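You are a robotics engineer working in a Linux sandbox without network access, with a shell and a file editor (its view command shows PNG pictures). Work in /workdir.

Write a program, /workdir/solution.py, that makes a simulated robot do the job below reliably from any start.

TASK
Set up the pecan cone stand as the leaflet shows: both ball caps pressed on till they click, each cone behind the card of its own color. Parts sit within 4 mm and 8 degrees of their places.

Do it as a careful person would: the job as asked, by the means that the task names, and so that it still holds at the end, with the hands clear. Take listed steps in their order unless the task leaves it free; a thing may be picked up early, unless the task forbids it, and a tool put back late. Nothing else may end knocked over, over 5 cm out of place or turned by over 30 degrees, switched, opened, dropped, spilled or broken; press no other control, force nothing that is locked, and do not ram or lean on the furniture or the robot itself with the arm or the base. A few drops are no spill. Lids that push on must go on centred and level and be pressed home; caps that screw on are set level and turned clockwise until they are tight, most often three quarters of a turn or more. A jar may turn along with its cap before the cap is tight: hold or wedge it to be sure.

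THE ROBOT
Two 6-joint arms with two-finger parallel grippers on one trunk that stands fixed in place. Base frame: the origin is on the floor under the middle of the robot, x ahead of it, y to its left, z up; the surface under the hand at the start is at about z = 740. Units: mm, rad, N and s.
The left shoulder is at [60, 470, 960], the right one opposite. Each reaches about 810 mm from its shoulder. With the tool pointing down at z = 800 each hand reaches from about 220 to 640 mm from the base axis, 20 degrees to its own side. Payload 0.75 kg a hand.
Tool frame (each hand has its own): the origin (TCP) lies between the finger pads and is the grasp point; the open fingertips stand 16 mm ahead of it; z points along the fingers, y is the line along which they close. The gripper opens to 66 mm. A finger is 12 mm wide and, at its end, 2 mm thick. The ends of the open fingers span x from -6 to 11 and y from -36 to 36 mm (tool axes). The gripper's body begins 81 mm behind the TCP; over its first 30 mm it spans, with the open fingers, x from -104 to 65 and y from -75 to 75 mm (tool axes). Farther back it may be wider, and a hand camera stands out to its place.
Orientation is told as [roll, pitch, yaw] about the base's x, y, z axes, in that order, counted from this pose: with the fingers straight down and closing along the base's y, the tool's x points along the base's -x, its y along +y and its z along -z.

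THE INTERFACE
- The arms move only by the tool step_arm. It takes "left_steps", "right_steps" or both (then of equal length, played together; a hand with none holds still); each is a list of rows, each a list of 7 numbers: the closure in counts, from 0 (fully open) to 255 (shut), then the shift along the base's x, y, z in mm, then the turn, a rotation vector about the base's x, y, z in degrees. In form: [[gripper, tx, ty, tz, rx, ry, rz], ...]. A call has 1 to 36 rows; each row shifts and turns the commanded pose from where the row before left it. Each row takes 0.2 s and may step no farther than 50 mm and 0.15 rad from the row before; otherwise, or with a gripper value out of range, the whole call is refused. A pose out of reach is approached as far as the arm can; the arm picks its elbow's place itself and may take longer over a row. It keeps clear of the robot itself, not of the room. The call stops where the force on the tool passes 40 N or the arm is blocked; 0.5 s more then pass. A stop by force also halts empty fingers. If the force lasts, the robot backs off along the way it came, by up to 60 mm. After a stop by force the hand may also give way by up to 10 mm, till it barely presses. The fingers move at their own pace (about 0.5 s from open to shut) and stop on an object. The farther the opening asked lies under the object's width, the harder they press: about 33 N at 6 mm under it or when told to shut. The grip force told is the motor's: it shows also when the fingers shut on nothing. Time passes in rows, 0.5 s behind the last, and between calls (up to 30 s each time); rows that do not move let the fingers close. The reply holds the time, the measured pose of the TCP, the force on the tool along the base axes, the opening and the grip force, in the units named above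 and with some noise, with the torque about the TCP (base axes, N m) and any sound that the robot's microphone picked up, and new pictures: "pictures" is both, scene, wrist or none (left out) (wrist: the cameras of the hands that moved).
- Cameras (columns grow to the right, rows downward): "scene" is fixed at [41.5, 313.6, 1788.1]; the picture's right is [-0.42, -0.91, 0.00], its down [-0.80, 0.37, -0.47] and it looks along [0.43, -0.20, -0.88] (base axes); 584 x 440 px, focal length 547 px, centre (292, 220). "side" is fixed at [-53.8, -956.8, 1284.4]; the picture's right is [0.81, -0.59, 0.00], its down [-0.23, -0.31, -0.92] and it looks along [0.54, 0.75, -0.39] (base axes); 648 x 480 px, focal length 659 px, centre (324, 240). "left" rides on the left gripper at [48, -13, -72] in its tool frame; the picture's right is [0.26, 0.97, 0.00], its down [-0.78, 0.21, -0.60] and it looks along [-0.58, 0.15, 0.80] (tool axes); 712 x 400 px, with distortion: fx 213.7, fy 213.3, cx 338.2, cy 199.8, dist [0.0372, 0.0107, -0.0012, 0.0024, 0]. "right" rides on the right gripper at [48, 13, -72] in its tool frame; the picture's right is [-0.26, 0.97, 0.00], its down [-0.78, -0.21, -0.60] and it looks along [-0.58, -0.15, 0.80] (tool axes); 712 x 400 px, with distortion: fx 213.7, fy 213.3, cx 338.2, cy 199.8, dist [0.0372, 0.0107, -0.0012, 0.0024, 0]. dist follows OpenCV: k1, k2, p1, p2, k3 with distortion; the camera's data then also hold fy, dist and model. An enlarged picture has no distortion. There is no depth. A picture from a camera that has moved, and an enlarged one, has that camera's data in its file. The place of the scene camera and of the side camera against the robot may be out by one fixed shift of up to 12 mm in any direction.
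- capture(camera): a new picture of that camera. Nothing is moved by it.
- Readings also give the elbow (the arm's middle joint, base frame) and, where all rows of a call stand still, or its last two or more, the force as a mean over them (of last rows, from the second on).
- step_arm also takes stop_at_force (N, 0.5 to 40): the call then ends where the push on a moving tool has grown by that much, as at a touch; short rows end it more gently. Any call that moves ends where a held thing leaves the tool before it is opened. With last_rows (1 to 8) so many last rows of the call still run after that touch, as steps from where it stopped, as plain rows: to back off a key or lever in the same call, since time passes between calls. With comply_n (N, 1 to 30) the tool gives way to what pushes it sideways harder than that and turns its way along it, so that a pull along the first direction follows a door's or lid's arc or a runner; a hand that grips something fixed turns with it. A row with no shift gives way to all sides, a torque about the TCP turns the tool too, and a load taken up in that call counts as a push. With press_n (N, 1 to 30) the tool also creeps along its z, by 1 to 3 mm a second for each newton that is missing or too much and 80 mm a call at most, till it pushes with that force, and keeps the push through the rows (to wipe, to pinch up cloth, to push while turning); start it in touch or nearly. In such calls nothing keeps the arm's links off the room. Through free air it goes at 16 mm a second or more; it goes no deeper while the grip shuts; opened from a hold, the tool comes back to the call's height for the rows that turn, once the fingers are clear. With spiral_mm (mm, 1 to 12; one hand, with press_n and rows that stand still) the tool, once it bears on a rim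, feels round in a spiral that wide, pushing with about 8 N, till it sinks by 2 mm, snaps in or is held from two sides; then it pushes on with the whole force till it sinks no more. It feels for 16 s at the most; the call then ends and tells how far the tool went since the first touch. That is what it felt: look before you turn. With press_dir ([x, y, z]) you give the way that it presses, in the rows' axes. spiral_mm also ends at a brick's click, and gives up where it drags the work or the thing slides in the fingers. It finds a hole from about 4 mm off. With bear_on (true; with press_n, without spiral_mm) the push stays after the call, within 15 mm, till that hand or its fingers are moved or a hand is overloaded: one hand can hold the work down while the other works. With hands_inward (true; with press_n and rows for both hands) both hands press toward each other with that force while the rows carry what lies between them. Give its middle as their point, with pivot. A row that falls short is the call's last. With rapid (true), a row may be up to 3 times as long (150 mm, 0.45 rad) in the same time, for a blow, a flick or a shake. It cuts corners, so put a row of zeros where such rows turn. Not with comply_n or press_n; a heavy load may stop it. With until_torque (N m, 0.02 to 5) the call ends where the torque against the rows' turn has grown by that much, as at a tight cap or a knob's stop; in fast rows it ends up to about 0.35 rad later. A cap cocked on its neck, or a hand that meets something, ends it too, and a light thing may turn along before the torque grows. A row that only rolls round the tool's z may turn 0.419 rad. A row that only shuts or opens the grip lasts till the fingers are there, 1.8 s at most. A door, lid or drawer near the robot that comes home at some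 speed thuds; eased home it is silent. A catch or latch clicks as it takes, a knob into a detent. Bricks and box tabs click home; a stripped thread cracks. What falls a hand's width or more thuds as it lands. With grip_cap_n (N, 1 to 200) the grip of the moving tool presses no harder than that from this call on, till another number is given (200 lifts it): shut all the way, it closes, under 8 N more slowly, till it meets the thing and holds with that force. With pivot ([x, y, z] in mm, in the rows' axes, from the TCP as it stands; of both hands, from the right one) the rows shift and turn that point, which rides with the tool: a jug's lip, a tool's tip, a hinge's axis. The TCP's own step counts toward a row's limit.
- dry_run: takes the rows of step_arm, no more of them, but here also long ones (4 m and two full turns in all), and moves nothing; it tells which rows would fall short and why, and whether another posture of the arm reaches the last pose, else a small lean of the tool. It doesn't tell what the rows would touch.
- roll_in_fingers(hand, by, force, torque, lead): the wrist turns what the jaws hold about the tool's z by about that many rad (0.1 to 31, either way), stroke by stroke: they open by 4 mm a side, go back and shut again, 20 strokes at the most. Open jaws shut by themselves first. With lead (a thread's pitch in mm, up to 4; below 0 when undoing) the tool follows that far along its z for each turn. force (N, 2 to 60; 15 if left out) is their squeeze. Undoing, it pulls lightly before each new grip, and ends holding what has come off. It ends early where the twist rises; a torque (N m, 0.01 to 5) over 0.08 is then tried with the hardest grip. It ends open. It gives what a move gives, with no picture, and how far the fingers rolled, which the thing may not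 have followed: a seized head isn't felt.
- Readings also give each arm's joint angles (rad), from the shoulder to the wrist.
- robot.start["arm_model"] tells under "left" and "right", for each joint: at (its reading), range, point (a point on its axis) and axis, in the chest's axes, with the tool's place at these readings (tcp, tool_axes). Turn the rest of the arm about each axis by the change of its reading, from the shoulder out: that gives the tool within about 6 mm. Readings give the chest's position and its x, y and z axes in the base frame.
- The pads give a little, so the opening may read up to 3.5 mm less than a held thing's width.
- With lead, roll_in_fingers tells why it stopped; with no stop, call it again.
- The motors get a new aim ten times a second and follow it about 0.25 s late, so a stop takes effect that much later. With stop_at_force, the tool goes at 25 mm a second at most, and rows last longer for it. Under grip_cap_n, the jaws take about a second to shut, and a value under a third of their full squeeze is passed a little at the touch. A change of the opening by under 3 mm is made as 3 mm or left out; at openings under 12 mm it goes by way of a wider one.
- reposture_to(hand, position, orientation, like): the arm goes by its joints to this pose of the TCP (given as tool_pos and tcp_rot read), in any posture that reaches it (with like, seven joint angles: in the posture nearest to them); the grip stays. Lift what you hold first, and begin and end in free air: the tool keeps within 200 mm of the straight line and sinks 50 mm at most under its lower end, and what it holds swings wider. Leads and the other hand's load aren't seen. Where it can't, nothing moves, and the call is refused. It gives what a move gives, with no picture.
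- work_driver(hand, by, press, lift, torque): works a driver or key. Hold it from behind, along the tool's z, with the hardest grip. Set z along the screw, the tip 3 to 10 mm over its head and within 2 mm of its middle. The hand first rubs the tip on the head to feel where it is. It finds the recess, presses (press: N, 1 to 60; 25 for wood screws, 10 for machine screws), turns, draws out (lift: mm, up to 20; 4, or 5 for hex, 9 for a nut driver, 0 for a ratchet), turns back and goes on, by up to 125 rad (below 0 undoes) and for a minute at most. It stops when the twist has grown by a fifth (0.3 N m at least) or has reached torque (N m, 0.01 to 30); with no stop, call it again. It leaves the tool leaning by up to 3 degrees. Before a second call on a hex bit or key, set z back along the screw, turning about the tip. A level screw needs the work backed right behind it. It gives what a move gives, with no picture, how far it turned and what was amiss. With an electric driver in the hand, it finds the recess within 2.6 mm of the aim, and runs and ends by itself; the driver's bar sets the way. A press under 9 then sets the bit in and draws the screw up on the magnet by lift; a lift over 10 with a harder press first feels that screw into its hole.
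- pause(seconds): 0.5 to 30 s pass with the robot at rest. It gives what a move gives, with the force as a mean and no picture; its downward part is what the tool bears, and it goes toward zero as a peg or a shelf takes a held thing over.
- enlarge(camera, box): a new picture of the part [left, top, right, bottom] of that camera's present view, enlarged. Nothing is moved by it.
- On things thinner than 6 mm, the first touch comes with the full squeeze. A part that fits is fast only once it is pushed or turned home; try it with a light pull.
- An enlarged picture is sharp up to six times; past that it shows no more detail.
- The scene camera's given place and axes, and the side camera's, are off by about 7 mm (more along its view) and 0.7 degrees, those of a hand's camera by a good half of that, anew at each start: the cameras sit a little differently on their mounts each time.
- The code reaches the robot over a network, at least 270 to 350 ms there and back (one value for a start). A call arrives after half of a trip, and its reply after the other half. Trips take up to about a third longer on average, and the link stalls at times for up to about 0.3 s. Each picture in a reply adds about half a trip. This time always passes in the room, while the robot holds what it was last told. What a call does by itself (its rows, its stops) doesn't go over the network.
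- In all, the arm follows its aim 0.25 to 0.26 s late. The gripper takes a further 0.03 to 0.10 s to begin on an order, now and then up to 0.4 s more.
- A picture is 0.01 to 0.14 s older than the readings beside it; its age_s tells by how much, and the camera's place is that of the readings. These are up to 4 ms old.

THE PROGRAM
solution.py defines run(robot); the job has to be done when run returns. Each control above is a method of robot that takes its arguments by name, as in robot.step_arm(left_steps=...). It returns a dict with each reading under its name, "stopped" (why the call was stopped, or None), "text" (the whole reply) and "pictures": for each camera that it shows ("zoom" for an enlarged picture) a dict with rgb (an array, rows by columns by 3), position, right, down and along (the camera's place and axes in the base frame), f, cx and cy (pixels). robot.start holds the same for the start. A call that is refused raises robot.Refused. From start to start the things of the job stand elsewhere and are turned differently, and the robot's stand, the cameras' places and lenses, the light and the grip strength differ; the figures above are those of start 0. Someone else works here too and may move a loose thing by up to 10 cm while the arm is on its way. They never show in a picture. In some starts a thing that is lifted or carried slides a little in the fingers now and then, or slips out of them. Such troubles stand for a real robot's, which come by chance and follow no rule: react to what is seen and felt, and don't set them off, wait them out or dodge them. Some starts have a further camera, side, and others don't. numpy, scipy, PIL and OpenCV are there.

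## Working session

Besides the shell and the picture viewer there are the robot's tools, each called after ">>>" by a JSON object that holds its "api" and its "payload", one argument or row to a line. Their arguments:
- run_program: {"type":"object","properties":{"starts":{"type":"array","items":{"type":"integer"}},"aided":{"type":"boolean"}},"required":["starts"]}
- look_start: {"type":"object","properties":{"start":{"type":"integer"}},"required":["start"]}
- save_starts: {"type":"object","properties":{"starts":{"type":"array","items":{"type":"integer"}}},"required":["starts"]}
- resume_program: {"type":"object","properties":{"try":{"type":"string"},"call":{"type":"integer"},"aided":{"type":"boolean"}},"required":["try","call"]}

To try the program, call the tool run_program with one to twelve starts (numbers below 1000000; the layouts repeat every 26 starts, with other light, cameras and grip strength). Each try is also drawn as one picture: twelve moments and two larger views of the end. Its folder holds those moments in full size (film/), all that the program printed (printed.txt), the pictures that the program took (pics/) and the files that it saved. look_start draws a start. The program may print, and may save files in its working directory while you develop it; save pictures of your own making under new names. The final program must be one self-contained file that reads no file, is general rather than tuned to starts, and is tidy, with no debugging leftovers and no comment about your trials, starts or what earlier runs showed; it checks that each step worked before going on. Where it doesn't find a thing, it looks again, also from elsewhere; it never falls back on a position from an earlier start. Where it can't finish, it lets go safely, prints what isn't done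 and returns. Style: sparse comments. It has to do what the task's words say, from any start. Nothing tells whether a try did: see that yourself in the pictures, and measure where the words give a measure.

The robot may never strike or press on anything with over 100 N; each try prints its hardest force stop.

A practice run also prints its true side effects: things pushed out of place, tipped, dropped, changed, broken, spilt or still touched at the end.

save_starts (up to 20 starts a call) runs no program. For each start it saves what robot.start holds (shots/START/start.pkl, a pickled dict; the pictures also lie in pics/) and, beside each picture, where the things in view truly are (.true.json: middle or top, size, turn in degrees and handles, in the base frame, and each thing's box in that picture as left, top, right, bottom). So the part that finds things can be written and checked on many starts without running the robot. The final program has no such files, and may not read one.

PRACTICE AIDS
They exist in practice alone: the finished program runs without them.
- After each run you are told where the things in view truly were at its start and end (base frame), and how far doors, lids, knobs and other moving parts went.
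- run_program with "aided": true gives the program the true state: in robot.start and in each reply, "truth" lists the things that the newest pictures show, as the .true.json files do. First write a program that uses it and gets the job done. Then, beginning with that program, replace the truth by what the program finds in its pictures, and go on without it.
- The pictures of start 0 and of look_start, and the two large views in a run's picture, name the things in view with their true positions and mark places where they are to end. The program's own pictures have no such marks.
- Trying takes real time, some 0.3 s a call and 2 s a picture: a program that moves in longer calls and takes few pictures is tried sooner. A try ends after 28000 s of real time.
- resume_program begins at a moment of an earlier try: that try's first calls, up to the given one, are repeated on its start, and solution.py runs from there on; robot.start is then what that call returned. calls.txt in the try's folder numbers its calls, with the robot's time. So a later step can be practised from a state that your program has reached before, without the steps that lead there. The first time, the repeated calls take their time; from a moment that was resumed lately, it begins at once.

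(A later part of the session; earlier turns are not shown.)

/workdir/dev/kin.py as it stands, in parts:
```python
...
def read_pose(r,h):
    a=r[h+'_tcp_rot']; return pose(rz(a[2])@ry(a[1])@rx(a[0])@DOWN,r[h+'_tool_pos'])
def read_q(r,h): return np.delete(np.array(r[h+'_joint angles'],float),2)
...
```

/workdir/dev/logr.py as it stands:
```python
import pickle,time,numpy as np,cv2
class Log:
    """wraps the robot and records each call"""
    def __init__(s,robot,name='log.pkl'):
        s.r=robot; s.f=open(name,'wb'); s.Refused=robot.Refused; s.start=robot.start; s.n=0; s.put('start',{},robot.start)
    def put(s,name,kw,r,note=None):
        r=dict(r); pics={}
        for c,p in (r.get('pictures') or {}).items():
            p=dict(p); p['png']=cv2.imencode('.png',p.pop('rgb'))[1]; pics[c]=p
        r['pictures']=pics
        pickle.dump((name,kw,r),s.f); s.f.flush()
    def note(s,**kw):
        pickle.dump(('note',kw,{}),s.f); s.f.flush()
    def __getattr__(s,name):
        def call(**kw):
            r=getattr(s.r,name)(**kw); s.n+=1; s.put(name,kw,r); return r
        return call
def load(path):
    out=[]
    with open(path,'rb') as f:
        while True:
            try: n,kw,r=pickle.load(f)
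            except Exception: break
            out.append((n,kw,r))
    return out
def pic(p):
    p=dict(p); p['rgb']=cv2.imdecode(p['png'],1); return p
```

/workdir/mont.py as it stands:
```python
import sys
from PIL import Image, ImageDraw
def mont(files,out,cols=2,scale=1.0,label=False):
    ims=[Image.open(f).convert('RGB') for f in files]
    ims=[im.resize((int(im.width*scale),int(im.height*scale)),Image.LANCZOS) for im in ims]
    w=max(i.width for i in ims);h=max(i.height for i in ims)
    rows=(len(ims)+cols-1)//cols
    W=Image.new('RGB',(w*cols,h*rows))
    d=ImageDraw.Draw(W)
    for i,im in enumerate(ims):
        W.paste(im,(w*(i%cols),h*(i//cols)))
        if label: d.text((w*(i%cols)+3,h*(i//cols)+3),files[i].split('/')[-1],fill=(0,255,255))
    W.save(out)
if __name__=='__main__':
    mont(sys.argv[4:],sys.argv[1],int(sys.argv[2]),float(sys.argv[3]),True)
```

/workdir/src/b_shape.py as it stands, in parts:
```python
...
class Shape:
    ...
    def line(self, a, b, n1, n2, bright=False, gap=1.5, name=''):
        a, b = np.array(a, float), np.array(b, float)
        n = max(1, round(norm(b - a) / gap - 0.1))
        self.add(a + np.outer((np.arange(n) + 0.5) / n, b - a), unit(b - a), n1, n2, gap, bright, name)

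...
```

View /workdir/start0/pics/000_scene.png

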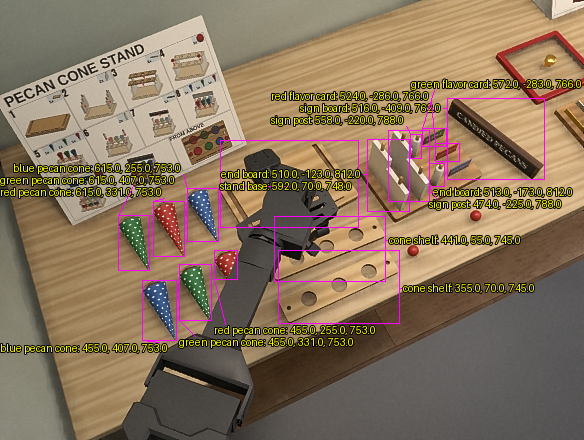

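View /workdir/start0/pics/000_side.png

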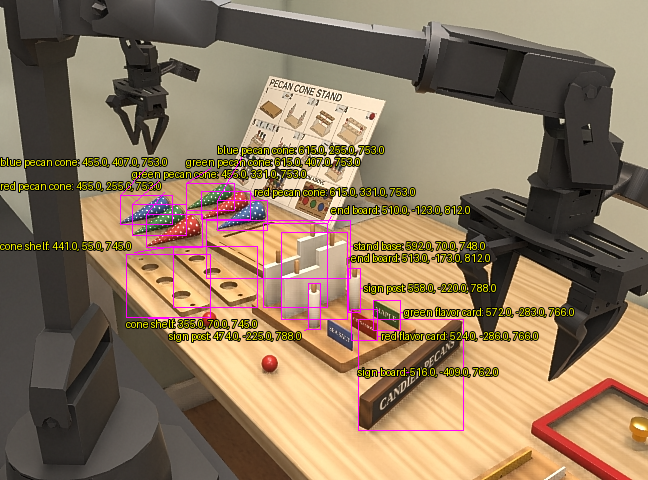

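```bash
cd /workdir; ls pics runs/*/ | head -80; ls /tmp/*.png | head -80; cat lay.py; python3 lay.py | head -40
```

```text
pics:

runs/002_start1/:
pics

runs/004_start0/:
calls.txt
cones_side.png
film
film.png
leaf.png
leaf_a.png
leaf_b.png
leaf_c.png
leaf_d.png
pics
printed.txt
rack.png
rack_side.png
solution.py

runs/005_start0/:
calls.txt
film
film.png
gr.png
gr2.png
pics
printed.txt
solution.py
wl.png
wl_all.png

runs/006_start0/:
calls.txt
film
film.png
log.pkl
pics
printed.txt
solution.py

runs/007_start0/:
calls.txt
film
film.png
log.pkl
pics
printed.txt
solution.py

runs/008_start0/:
calls.txt
film
film.png
log.pkl
pics
printed.txt
solution.py
/tmp/a.png
/tmp/b.png
/tmp/m0.png
/tmp/m18.png
/tmp/m9.png
/tmp/r0.png
/tmp/r1.png
/tmp/r2.png
/tmp/r3.png
/tmp/z00.png
/tmp/z01.png
/tmp/z02.png
/tmp/z03.png
/tmp/z04.png
/tmp/z05.png
/tmp/z06.png
/tmp/z07.png
/tmp/z08.png
/tmp/z09.png
/tmp/z10.png
/tmp/z11.png
/tmp/z12.png
/tmp/z13.png
/tmp/z14.png
/tmp/z15.png
/tmp/z16.png
/tmp/z17.png
/tmp/z18.png
/tmp/z19.png
/tmp/z20.png
/tmp/z21.png
/tmp/z22.png
/tmp/z23.png
/tmp/z24.png
/tmp/z25.png
/tmp/z26.png
/tmp/z27.png
/tmp/z28.png
/tmp/z29.png
/tmp/z30.png
/tmp/z31.png
/tmp/z32.png
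/tmp/z33.png
/tmp/z34.png
/tmp/z35.png
/tmp/z36.png
/tmp/z37.png
/tmp/z38.png
/tmp/z39.png
/tmp/z40.png
/tmp/z41.png
/tmp/z42.png
/tmp/z43.png
/tmp/z44.png
/tmp/z45.png
/tmp/z46.png
/tmp/z47.png
/tmp/z48.png
/tmp/z49.png
/tmp/z50.png
/tmp/z51.png
/tmp/z52.png
/tmp/z53.png
/tmp/z54.png
/tmp/z55.png
/tmp/z56.png
/tmp/z57.png
/tmp/z58.png
/tmp/z59.png
/tmp/z60.png
/tmp/z61.png
/tmp/z62.png
/tmp/z63.png
/tmp/z64.png
/tmp/z65.png
/tmp/z66.png
/tmp/z67.png
/tmp/z68.png
/tmp/z69.png
/tmp/z70.png
import json,pickle,glob,numpy as np
from PIL import Image
for s in range(26):
    st=pickle.load(open(f'shots/{s}/start.pkl','rb'))
    T={}
    for f in glob.glob(f'shots/{s}/pics/*.true.json'):
        for t in json.load(open(f))['things']:
            T[(t['name'],tuple(t['centre']))]=t
    print('==',s,list(st['pictures']),np.round(st['pictures']['scene']['position']),st['pictures']['scene']['f'],st['left_tool_pos'],st['right_tool_pos'])
    print('; '.join(f"{k[0].replace('pecan ','').replace('flavor ','')} {int(k[1][0])},{int(k[1][1])},{int(k[1][2])} y{int(t['yaw'])}" for k,t in sorted(T.items())))
for b in range(0,26,9):
    ims=[Image.open(f'shots/{s}/pics/000_scene.png') for s in range(b,min(b+9,26))]
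    W=Image.new('RGB',(584*3,440*3))
    for i,im in enumerate(ims): W.paste(im,(584*(i%3),440*(i//3)))
    W.save(f'/tmp/m{b}.png')
== 0 ['scene', 'right', 'left', 'side'] [  42.  314. 1788.] 546.8 [379.0, 173.8, 982.0] [349.0, -688.1, 1009.5]
blue cone 455,407,753 y-90; blue cone 615,255,753 y-90; cone shelf 355,70,745 y-90; cone shelf 441,55,745 y-92; end board 510,-123,812 y-86; end board 513,-173,812 y-86; green card 572,-283,766 y-86; green cone 455,331,753 y-90; green cone 615,407,753 y-90; red card 524,-286,766 y-86; red cone 455,255,753 y-90; red cone 615,331,753 y-90; sign board 516,-409,762 y-164; sign post 474,-225,788 y-86; sign post 558,-220,788 y-86; stand base 592,70,748 y-85
== 1 ['scene', 'right', 'left', 'side'] [ 806. -561. 1616.] 398.7 [352.5, 225.2, 1078.1] [329.8, -124.2, 1011.8]
blue cone 405,407,753 y-90; blue cone 565,255,753 y-90; cone shelf 290,131,745 y-91; cone shelf 400,61,745 y-88; end board 506,-179,812 y-90; end board 506,-129,812 y-90; green card 558,-293,766 y-90; green cone 405,331,753 y-90; green cone 565,407,753 y-90; red card 510,-293,766 y-90; red cone 405,255,753 y-90; red cone 565,331,753 y-90; sign board 754,-259,762 y-35; sign post 464,-230,788 y-90; sign post 548,-229,788 y-90; stand base 558,71,748 y-90
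== 2 ['scene', 'right', 'left', 'side'] [ 641. -650. 1501.] 458.9 [326.6, 134.8, 1022.8] [335.2, -109.0, 1031.8]
blue cone 405,407,753 y-90; blue cone 565,255,753 y-90; cone shelf 301,77,745 y-82; cone shelf 402,55,745 y-87; end board 462,-173,812 y-88; end board 463,-223,812 y-88; green card 519,-335,766 y-88; green cone 405,331,753 y-90; green cone 565,407,753 y-90; red card 471,-336,766 y-88; red cone 405,255,753 y-90; red cone 565,331,753 y-90; sign board 735,-231,762 y-14; sign post 423,-274,788 y-88; sign post 507,-271,788 y-88; stand base 540,8,748 y-91
== 3 ['scene', 'right', 'left', 'side'] [-292. -874. 2035.] 604.4 [367.2, 196.7, 1001.1] [317.9, -153.3, 1057.5]
blue cone 405,407,753 y-90; blue cone 565,255,753 y-90; cone shelf 309,26,745 y-85; cone shelf 397,28,745 y-88; end board 465,-208,812 y-95; end board 470,-158,812 y-95; green card 506,-327,766 y-95; green cone 405,331,753 y-90; green cone 565,407,753 y-90; red card 459,-322,766 y-95; red cone 405,255,753 y-90; red cone 565,331,753 y-90; sign board 698,-206,762 y-168; sign post 419,-254,788 y-95; sign post 502,-262,788 y-95; stand base 582,-6,748 y-179
== 4 ['scene', 'right', 'left', 'side'] [ 160.  543. 1790.] 520.4 [382.6, 298.7, 1043.2] [361.2, -669.7, 965.5]
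blue cone 455,457,753 y-90; blue cone 615,305,753 y-90; cone shelf 357,64,745 y-91; cone shelf 447,73,745 y-92; end board 525,-148,812 y-90; end board 525,-98,812 y-90; green card 577,-262,766 y-90; green cone 455,381,753 y-90; green cone 615,457,753 y-90; red card 529,-262,766 y-90; red cone 455,305,753 y-90; red cone 615,381,753 y-90; sign board 741,-195,762 y68; sign post 483,-198,788 y-90; sign post 567,-198,788 y-90; stand base 618,105,748 y82
== 5 ['scene', 'right', 'left', 'side'] [ 144. -710. 1467.] 558.0 [393.9, 209.4, 979.6] [276.1, -82.2, 1060.0]
blue cone 405,407,753 y-90; blue cone 565,255,753 y-90; cone shelf 304,50,745 y-93; cone shelf 393,65,745 y-88; end board 496,-212,812 y-100; end board 504,-163,812 y-100; green card 528,-333,766 y-100; green cone 405,331,753 y-90; green cone 565,407,753 y-90; red card 481,-325,766 y-100; red cone 405,255,753 y-90; red cone 565,331,753 y-90; sign board 667,-295,762 y-83; sign post 446,-255,788 y-100; sign post 529,-268,788 y-100; stand base 545,52,748 y82
== 6 ['scene', 'right', 'left', 'side'] [ 619. -775. 1931.] 559.7 [312.7, 163.3, 1044.9] [284.5, -46.2, 1044.2]
blue cone 405,457,753 y-90; blue cone 565,305,753 y-90; cone shelf 298,83,745 y-88; cone shelf 403,88,745 y-100; end board 475,-167,812 y-90; end board 476,-117,812 y-90; green card 527,-281,766 y-90; green cone 405,381,753 y-90; green cone 565,457,753 y-90; red card 479,-281,766 y-90; red cone 405,305,753 y-90; red cone 565,381,753 y-90; sign board 596,-265,762 y88; sign post 433,-216,788 y-90; sign post 517,-217,788 y-90; stand base 572,95,748 y-92
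== 7 ['scene', 'right', 'left', 'side'] [  561. -1056.  1605.] 604.4 [380.4, 169.8, 980.3] [334.8, -109.9, 1000.4]
blue cone 405,407,753 y-90; blue cone 565,255,753 y-90; cone shelf 298,25,745 y-95; cone shelf 429,32,745 y-89; end board 455,-154,812 y-78; end board 465,-203,812 y-78; green card 541,-303,766 y-78; green cone 405,331,753 y-90; green cone 565,407,753 y-90; red card 494,-314,766 y-78; red cone 405,255,753 y-90; red cone 565,331,753 y-90; sign board 650,-251,762 y-87; sign post 435,-261,788 y-78; sign post 517,-243,788 y-78; stand base 581,83,748 y87
== 8 ['scene', 'right', 'left', 'side'] [ 619. -709. 1468.] 459.6 [365.8, 200.7, 1016.1] [337.1, -101.6, 982.8]
blue cone 405,407,753 y-90; blue cone 565,255,753 y-90; cone shelf 301,37,745 y-92; cone shelf 399,-2,745 y-86; end board 484,-196,812 y-89; end board 485,-246,812 y-89; green card 540,-359,766 y-89; green cone 405,331,753 y-90; green cone 565,407,753 y-90; red card 492,-360,766 y-89; red cone 405,255,753 y-90; red cone 565,331,753 y-90; sign board 625,-231,762 y-107; sign post 444,-297,788 y-89; sign post 528,-295,788 y-89; stand base 546,67,748 y-86
== 9 ['scene', 'right', 'left', 'side'] [ 371. -704. 1514.] 487.3 [306.5, 175.9, 1059.7] [274.4, -90.7, 1063.0]
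blue cone 405,407,753 y-90; blue cone 565,255,753 y-90; cone shelf 306,66,745 y-89; cone shelf 400,75,745 y-98; end board 475,-198,812 y-90; end board 475,-148,812 y-90; green card 527,-312,766 y-90; green cone 405,331,753 y-90; green cone 565,407,753 y-90; red card 479,-312,766 y-90; red cone 405,255,753 y-90; red cone 565,331,753 y-90; sign board 754,-256,762 y133; sign post 433,-248,788 y-90; sign post 517,-248,788 y-90; stand base 570,30,748 y-83
== 10 ['scene', 'right', 'left', 'side'] [  56. -796. 1782.] 604.4 [394.1, 251.8, 1012.3] [330.7, -122.0, 980.1]
blue cone 405,407,753 y-90; blue cone 565,255,753 y-90; cone shelf 313,33,745 y-90; cone shelf 420,36,745 y-88; end board 475,-198,812 y-90; end board 475,-148,812 y-90; green card 527,-312,766 y-90; green cone 405,331,753 y-90; green cone 565,407,753 y-90; red card 479,-312,766 y-90; red cone 405,255,753 y-90; red cone 565,331,753 y-90; sign board 675,-232,762 y-43; sign post 433,-248,788 y-90; sign post 517,-248,788 y-90; stand base 569,64,748 y-95
== 11 ['scene', 'right', 'left', 'side'] [-161. -695. 1777.] 604.4 [314.7, 159.8, 1057.9] [337.3, -99.3, 990.5]
blue cone 405,407,753 y-90; blue cone 565,255,753 y-90; cone shelf 292,34,745 y-87; cone shelf 381,57,745 y-85; end board 475,-198,812 y-90; end board 475,-148,812 y-90; green card 527,-312,766 y-90; green cone 405,331,753 y-90; green cone 565,407,753 y-90; red card 479,-312,766 y-90; red cone 405,255,753 y-90; red cone 565,331,753 y-90; sign board 664,-235,762 y118; sign post 433,-248,788 y-90; sign post 517,-248,788 y-90; stand base 577,20,748 y172
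== 12 ['scene', 'right', 'left', 'side'] [ 595. -529. 1649.] 401.5 [306.4, 177.6, 1070.8] [283.2, -54.6, 1068.1]
blue cone 355,407,753 y-90; blue cone 515,255,753 y-90; cone shelf 245,-21,745 y-89; cone shelf 345,66,745 y-97; end board 425,-132,812 y-86; end board 429,-182,812 y-86; green card 489,-292,766 y-86; green cone 355,331,753 y-90; green cone 515,407,753 y-90; red card 442,-295,766 y-86; red cone 355,255,753 y-90; red cone 515,331,753 y-90; sign board 663,-242,762 y100; sign post 391,-235,788 y-86; sign post 475,-229,788 y-86; stand base 530,69,748 y-93
== 13 ['scene', 'right', 'left', 'side'] [-159. -942. 2176.] 604.4 [267.8, 108.6, 1064.9] [338.4, -97.3, 984.0]
blue cone 405,407,753 y-90; blue cone 565,255,753 y-90; cone shelf 302,38,745 y-90; cone shelf 422,51,745 y-94; end board 476,-148,812 y-88; end board 477,-198,812 y-88; green card 532,-311,766 y-88; green cone 405,331,753 y-90; green cone 565,407,753 y-90; red card 484,-312,766 y-88; red cone 405,255,753 y-90; red cone 565,331,753 y-90; sign board 640,-262,762 y-111; sign post 437,-249,788 y-88; sign post 521,-247,788 y-88; stand base 576,28,748 y-90
== 14 ['scene', 'right', 'left', 'side'] [ 490. -629. 1554.] 439.2 [378.6, 174.7, 988.8] [275.4, -86.2, 1055.1]
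blue cone 405,407,753 y-90; blue cone 565,255,753 y-90; cone shelf 313,78,745 y-89; cone shelf 404,44,745 y-93; end board 484,-188,812 y-95; end board 488,-139,812 y-95; green card 525,-307,766 y-95; green cone 405,331,753 y-90; green cone 565,407,753 y-90; red card 477,-302,766 y-95; red cone 405,255,753 y-90; red cone 565,331,753 y-90; sign board 688,-225,762 y-97; sign post 437,-234,788 y-95; sign post 521,-242,788 y-95; stand base 577,57,748 y-88
== 15 ['scene', 'right', 'left', 'side'] [ 220. -706. 1362.] 495.9 [356.9, 217.0, 1005.7] [326.9, -133.6, 1042.8]
blue cone 405,407,753 y-90; blue cone 565,255,753 y-90; cone shelf 295,24,745 y-85; cone shelf 402,51,745 y-97; end board 465,-221,812 y-93; end board 467,-171,812 y-93; green card 511,-337,766 y-93; green cone 405,331,753 y-90; green cone 565,407,753 y-90; red card 463,-335,766 y-93; red cone 405,255,753 y-90; red cone 565,331,753 y-90; sign board 665,-214,762 y-42; sign post 421,-269,788 y-93; sign post 504,-273,788 y-93; stand base 552,61,748 y93
== 16 ['scene', 'right', 'left', 'side'] [ 607. -777. 1842.] 604.4 [365.7, 201.0, 1003.5] [348.5, -52.2, 1004.6]
blue cone 405,457,753 y-90; blue cone 565,305,753 y-90; cone shelf 284,95,745 y-90; cone shelf 384,91,745 y-79; end board 492,-148,812 y-94; end board 496,-98,812 y-94; green card 536,-266,766 y-94; green cone 405,381,753 y-90; green cone 565,457,753 y-90; red card 488,-262,766 y-94; red cone 405,305,753 y-90; red cone 565,381,753 y-90; sign board 729,-154,762 y128; sign post 447,-195,788 y-94; sign post 530,-201,788 y-94; stand base 548,115,748 y-88
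== 17 ['scene', 'right', 'left', 'side'] [ 123. -626. 1476.] 496.5 [348.6, 230.7, 1079.6] [282.7, -60.6, 1054.1]
blue cone 455,407,753 y-90; blue cone 615,255,753 y-90; cone shelf 355,57,745 y-82; cone shelf 447,60,745 y-89; end board 508,-177,812 y-93; end board 510,-127,812 y-93; green card 555,-294,766 y-93; green cone 455,331,753 y-90; green cone 615,407,753 y-90; red card 507,-291,766 y-93; red cone 455,255,753 y-90; red cone 615,331,753 y-90; sign board 654,-263,762 y-92; sign post 464,-225,788 y-93; sign post 548,-229,788 y-93; stand base 587,69,748 y-89
== 18 ['scene', 'right', 'left', 'side'] [ 752. -674. 1407.] 468.4 [360.7, 210.4, 1059.8] [336.1, -106.3, 1048.5]
blue cone 405,407,753 y-90; blue cone 565,255,753 y-90; cone shelf 305,80,745 y-84; cone shelf 405,59,745 y-94; end board 500,-220,812 y-90; end board 500,-170,812 y-90; green card 553,-333,766 y-90; green cone 405,331,753 y-90; green cone 565,407,753 y-90; red card 505,-334,766 y-90; red cone 405,255,753 y-90; red cone 565,331,753 y-90; sign board 614,-229,762 y-95; sign post 458,-270,788 y-90; sign post 542,-269,788 y-90; stand base 557,55,748 y-87
== 19 ['scene', 'right', 'left', 'side'] [ 656. -708. 1985.] 545.3 [318.3, 153.1, 1056.4] [337.0, -102.6, 999.1]
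blue cone 405,407,753 y-90; blue cone 565,255,753 y-90; cone shelf 319,75,745 y-92; cone shelf 406,81,745 y-84; end board 467,-167,812 y-89; end board 468,-217,812 y-89; green card 523,-330,766 y-89; green cone 405,331,753 y-90; green cone 565,407,753 y-90; red card 475,-331,766 y-89; red cone 405,255,753 y-90; red cone 565,331,753 y-90; sign board 724,-251,762 y-78; sign post 428,-268,788 y-89; sign post 512,-266,788 y-89; stand base 558,17,748 y-93
```

View /workdir/runs/004_start0/leaf.png

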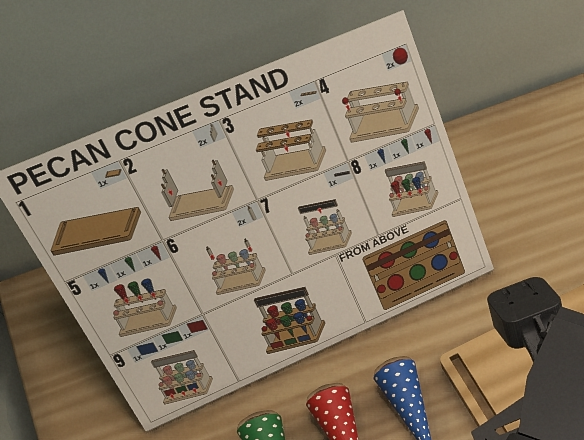

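```bash
cd /workdir; python3 - <<'E'
import sys; sys.path.insert(0,'dev')
from logr import *
from PIL import Image
L=load('runs/007_start0/log.pkl')
k=0
for i,(n,kw,r) in enumerate(L):
    for c,p in r.get('pictures',{}).items():
        if n=='start': continue
        print(k,i,n,{a:b for a,b in kw.items() if 'steps' not in a},c,r.get('right_gripper_width'),r.get('left_gripper_width'))
        Image.fromarray(pic(p)['rgb']).save(f'/tmp/g{k:02d}.png'); k+=1
E
```

```text
0 3 enlarge {'camera': 'left', 'box': [0, 0, 712, 400]} zoom None None
1 4 enlarge {'camera': 'left', 'box': [218, 100, 458, 235]} zoom None None
2 5 enlarge {'camera': 'right', 'box': [0, 0, 712, 400]} zoom None None
3 6 enlarge {'camera': 'right', 'box': [218, 100, 458, 235]} zoom None None
4 9 enlarge {'camera': 'left', 'box': [0, 0, 712, 400]} zoom None None
5 10 enlarge {'camera': 'left', 'box': [218, 100, 458, 235]} zoom None None
6 11 enlarge {'camera': 'right', 'box': [0, 0, 712, 400]} zoom None None
7 12 enlarge {'camera': 'right', 'box': [218, 100, 458, 235]} zoom None None
8 15 enlarge {'camera': 'left', 'box': [0, 0, 712, 400]} zoom None None
9 16 enlarge {'camera': 'left', 'box': [218, 100, 458, 235]} zoom None None
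10 17 enlarge {'camera': 'right', 'box': [0, 0, 712, 400]} zoom None None
11 18 enlarge {'camera': 'right', 'box': [218, 100, 458, 235]} zoom None None
12 21 enlarge {'camera': 'left', 'box': [0, 0, 712, 400]} zoom None None
13 22 enlarge {'camera': 'left', 'box': [218, 100, 458, 235]} zoom None None
14 23 enlarge {'camera': 'right', 'box': [0, 0, 712, 400]} zoom None None
15 24 enlarge {'camera': 'right', 'box': [218, 100, 458, 235]} zoom None None
16 207 enlarge {'camera': 'side', 'box': [117, 22, 549, 342]} zoom None None
17 210 enlarge {'camera': 'side', 'box': [117, 22, 549, 342]} zoom None None
18 213 enlarge {'camera': 'side', 'box': [117, 22, 549, 342]} zoom None None
19 216 enlarge {'camera': 'side', 'box': [117, 22, 549, 342]} zoom None None
20 219 enlarge {'camera': 'side', 'box': [117, 22, 549, 342]} zoom None None
21 222 enlarge {'camera': 'side', 'box': [117, 22, 549, 342]} zoom None None
22 225 enlarge {'camera': 'side', 'box': [117, 22, 549, 342]} zoom None None
23 228 enlarge {'camera': 'side', 'box': [117, 22, 549, 342]} zoom None None
24 231 enlarge {'camera': 'side', 'box': [117, 22, 549, 342]} zoom None None
25 234 enlarge {'camera': 'side', 'box': [117, 22, 549, 342]} zoom None None
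```

```bash
cd /workdir; python3 mont.py /tmp/a.png 2 1 /tmp/g02.png /tmp/g03.png /tmp/g06.png /tmp/g07.png /tmp/g10.png /tmp/g11.png /tmp/g14.png /tmp/g15.png; python3 mont.py /tmp/b.png 3 0.9 /tmp/g16.png /tmp/g17.png /tmp/g18.png /tmp/g19.png /tmp/g20.png /tmp/g21.png /tmp/g22.png /tmp/g23.png /tmp/g24.png
```

```text
(no output)
```

View /tmp/a.png

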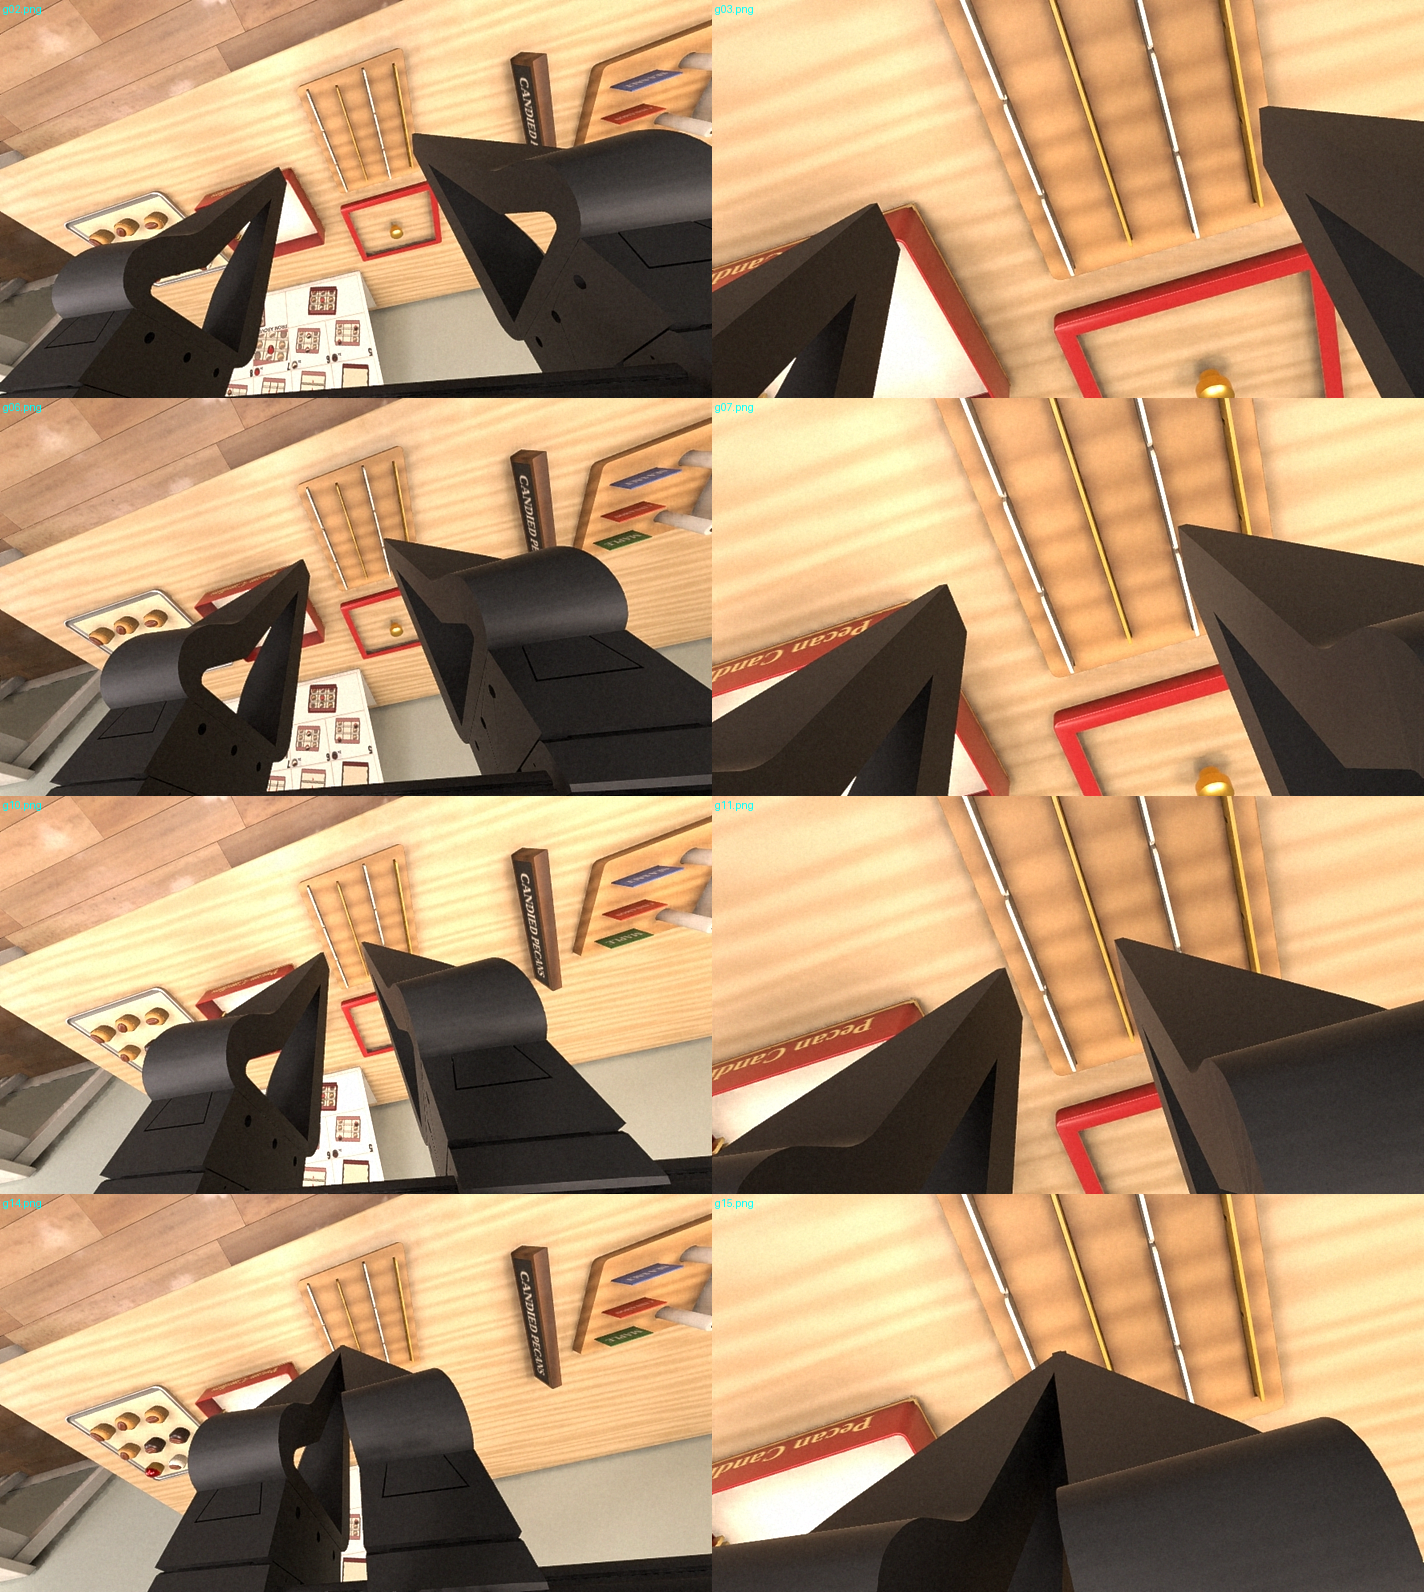

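View /tmp/b.png

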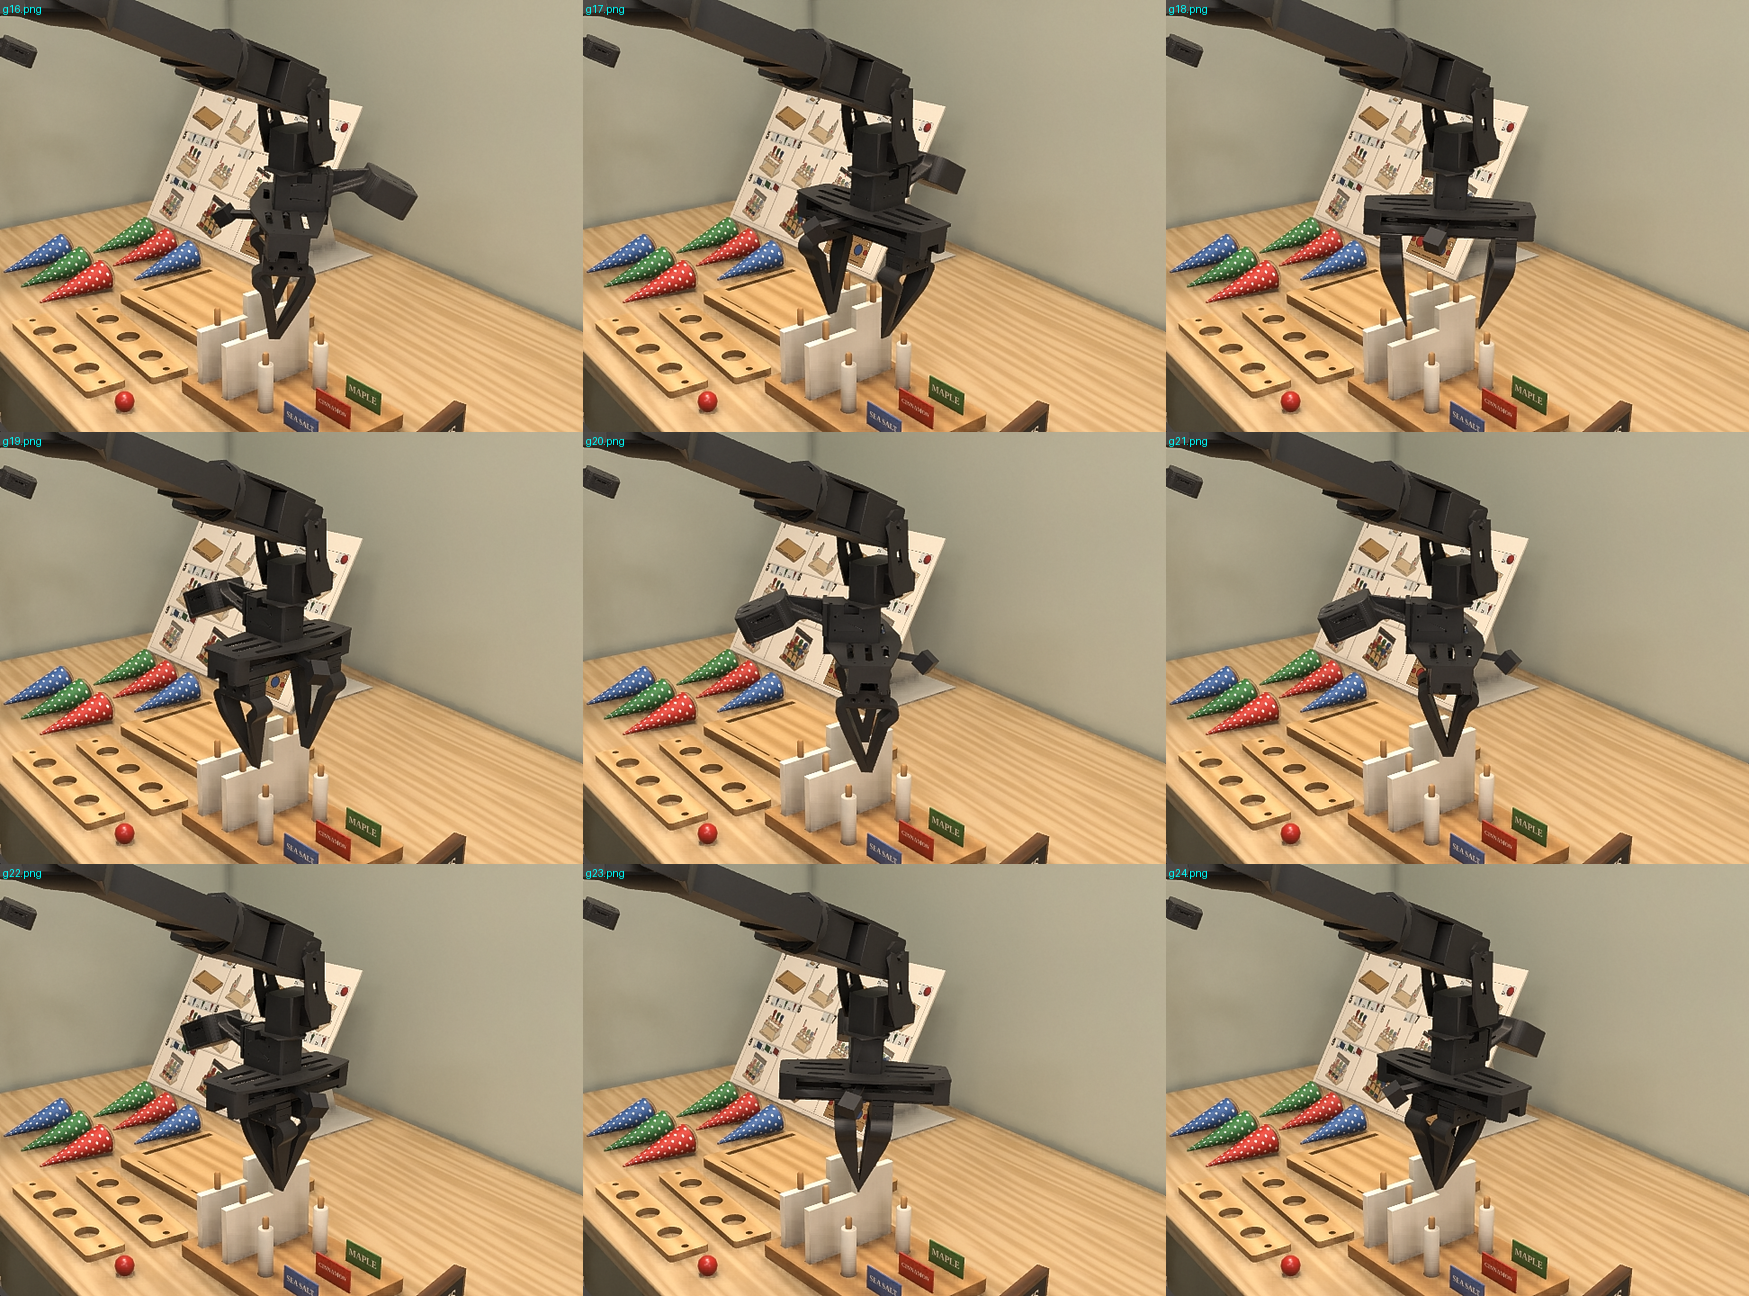

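```bash
cd /workdir; python3 - <<'E'
import sys; sys.path.insert(0,'dev')
from logr import *; from kin import *
from PIL import Image
import cv2
ims=[]
for k in (2,6):
    im=np.array(Image.open(f'/tmp/g{k:02d}.png')).astype(float)
    im=(255*(im/255)**0.45).astype(np.uint8)
    im=cv2.resize(im[100:],None,fx=2.5,fy=2.5,interpolation=cv2.INTER_CUBIC)
    for x in range(0,712,50): cv2.putText(im,str(x),(int(x*2.5),12),0,0.45,(0,0,255),1); cv2.line(im,(int((x+.5)*2.5),0),(int((x+.5)*2.5),750),(0,160,255),1)
    for y in range(100,400,50): cv2.putText(im,str(y),(0,int((y-100)*2.5)+12),0,0.45,(0,0,255),1); cv2.line(im,(0,int((y-100+.5)*2.5)),(1780,int((y-100+.5)*2.5)),(0,160,255),1)
    ims.append(im)
Image.fromarray(np.vstack(ims)).save('/tmp/a.png')
np.set_printoptions(precision=2,suppress=True,linewidth=160)
L=load('runs/008_start0/log.pkl')
D=[]
for n,kw,r in L:
    if 'right_tool_pos' in r:
        q=read_q(r,'right'); q2=ik('right',read_pose(r,'right'),q)
        if q2 is not None: D.append(np.r_[(q2-q)*1000,np.array(r['right_tool_pos'])-fk('right',q)[:3,3]])
D=np.array(D); print(len(D),D.mean(0),D.std(0)); print(D[:25])
print(L[5][2]['text'])
E
```

```text
118 [ 0.1  -1.7   2.12 -0.03 -1.21  0.62 -0.3   0.04  0.23] [0.47 0.78 1.02 1.33 1.2  1.08 0.25 0.23 0.37]
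[[ 0.07 -1.28  0.87  0.98 -1.01  2.41  0.07  0.22  0.2 ]
 [ 0.1  -1.28  0.8   1.92  0.08 -1.34 -0.18  0.38  0.39]
 [-0.12 -1.64  1.25  1.97 -2.   -1.59  0.12  0.28  0.49]
 [-0.12 -1.14  2.04  1.96 -1.3  -1.58 -0.3   0.28 -0.02]
 [ 0.1  -1.32  2.72  1.93 -1.79 -1.36 -0.4   0.38 -0.12]
 [ 0.1  -2.82  1.51  1.93 -1.08 -1.35 -0.05  0.38  0.97]
 [ 0.52 -3.1   4.07  0.71 -2.37 -0.33 -0.58  0.38  0.36]
 [ 0.52 -2.46  3.01 -1.29 -1.94 -0.32 -0.38  0.04  0.36]
 [ 0.31 -2.28  2.33 -1.26 -1.45 -0.55 -0.28 -0.06  0.46]
 [ 0.31 -1.96  1.8  -1.26 -1.24 -0.55 -0.18 -0.06  0.46]
 [ 0.43 -1.65  1.28 -1.6   0.97  1.72 -0.47 -0.06  0.4 ]
 [ 0.43 -1.33  2.74 -1.6   1.18  1.72 -0.99 -0.06 -0.21]
 [ 0.22 -2.07  4.54 -1.56 -1.88  1.48 -0.89 -0.16 -0.31]
 [ 0.22 -2.75  4.01 -1.56 -1.66  1.48 -0.72 -0.16  0.18]
 [ 0.43 -1.93  2.27 -1.6  -0.74  1.72 -0.42 -0.06  0.28]
 [ 0.43 -1.61  1.74 -1.6  -0.53  1.72 -0.32 -0.06  0.28]
 [ 0.43 -1.49  1.88 -1.6  -0.8   1.72 -0.32 -0.06  0.18]
 [ 0.43 -1.17  1.35 -1.6  -0.58  1.72 -0.22 -0.06  0.18]
 [ 0.43 -1.17  1.35 -1.6  -0.58  1.72 -0.22 -0.06  0.18]
 [ 0.43 -0.85  1.81 -1.6  -0.37  1.72 -0.43 -0.06 -0.12]
 [ 0.43 -0.73  1.96 -1.6  -0.64  1.72 -0.43 -0.06 -0.22]
 [ 0.43 -0.73  1.96 -1.6  -0.64  1.72 -0.43 -0.06 -0.22]
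 [ 0.43 -0.28  1.57 -1.6  -0.69  1.72 -0.33 -0.06 -0.32]
 [ 0.43 -0.28  1.57 -1.6  -0.69  1.72 -0.33 -0.06 -0.32]
 [ 0.43 -2.28  1.57 -1.6  -0.69  1.72 -0.19 -0.06  0.67]]
time_s: 5.6
left_tool_pos: [379.1, 173.8, 982.1]
left_tcp_rot: [0.012, 0.012, -0.003]
left_contact_force: [-1.2, 0.4, -1.4]
left_mean force: [-1.41, 0.65, -0.56]
left_moment: [0.0, -0.13, 0.02]
left_gripper_width: 65.9
left_grip_force: 0.1
left_joint angles: [0.747, 0.29, 0.0, 1.443, 0.0, 1.426, 0.744]
left_elbow: [165.0, 373.2, 1230.0]
right_tool_pos: [555.7, -469.2, 889.5]
right_tcp_rot: [0.004, -0.14, 0.002]
right_contact_force: [-8.8, 0.5, 0.2]
right_mean force: [-8.5, 0.0, 0.76]
right_moment: [-0.05, 0.17, 0.06]
right_gripper_width: 65.9
right_grip_force: 0.1
right_joint angles: [0.0, 0.473, 0.0, 1.482, 0.003, 1.047, -0.003]
right_elbow: [249.8, -469.9, 1200.0]
right joints allow a turn about the tool's z of: [2.967, -2.967]
chest position: [0.1, 0.2, 959.9]
chest axes: [[1.0, 0.0, 0.0], [0.0, 1.0, 0.0], [0.0, 0.0, 1.0]]
```

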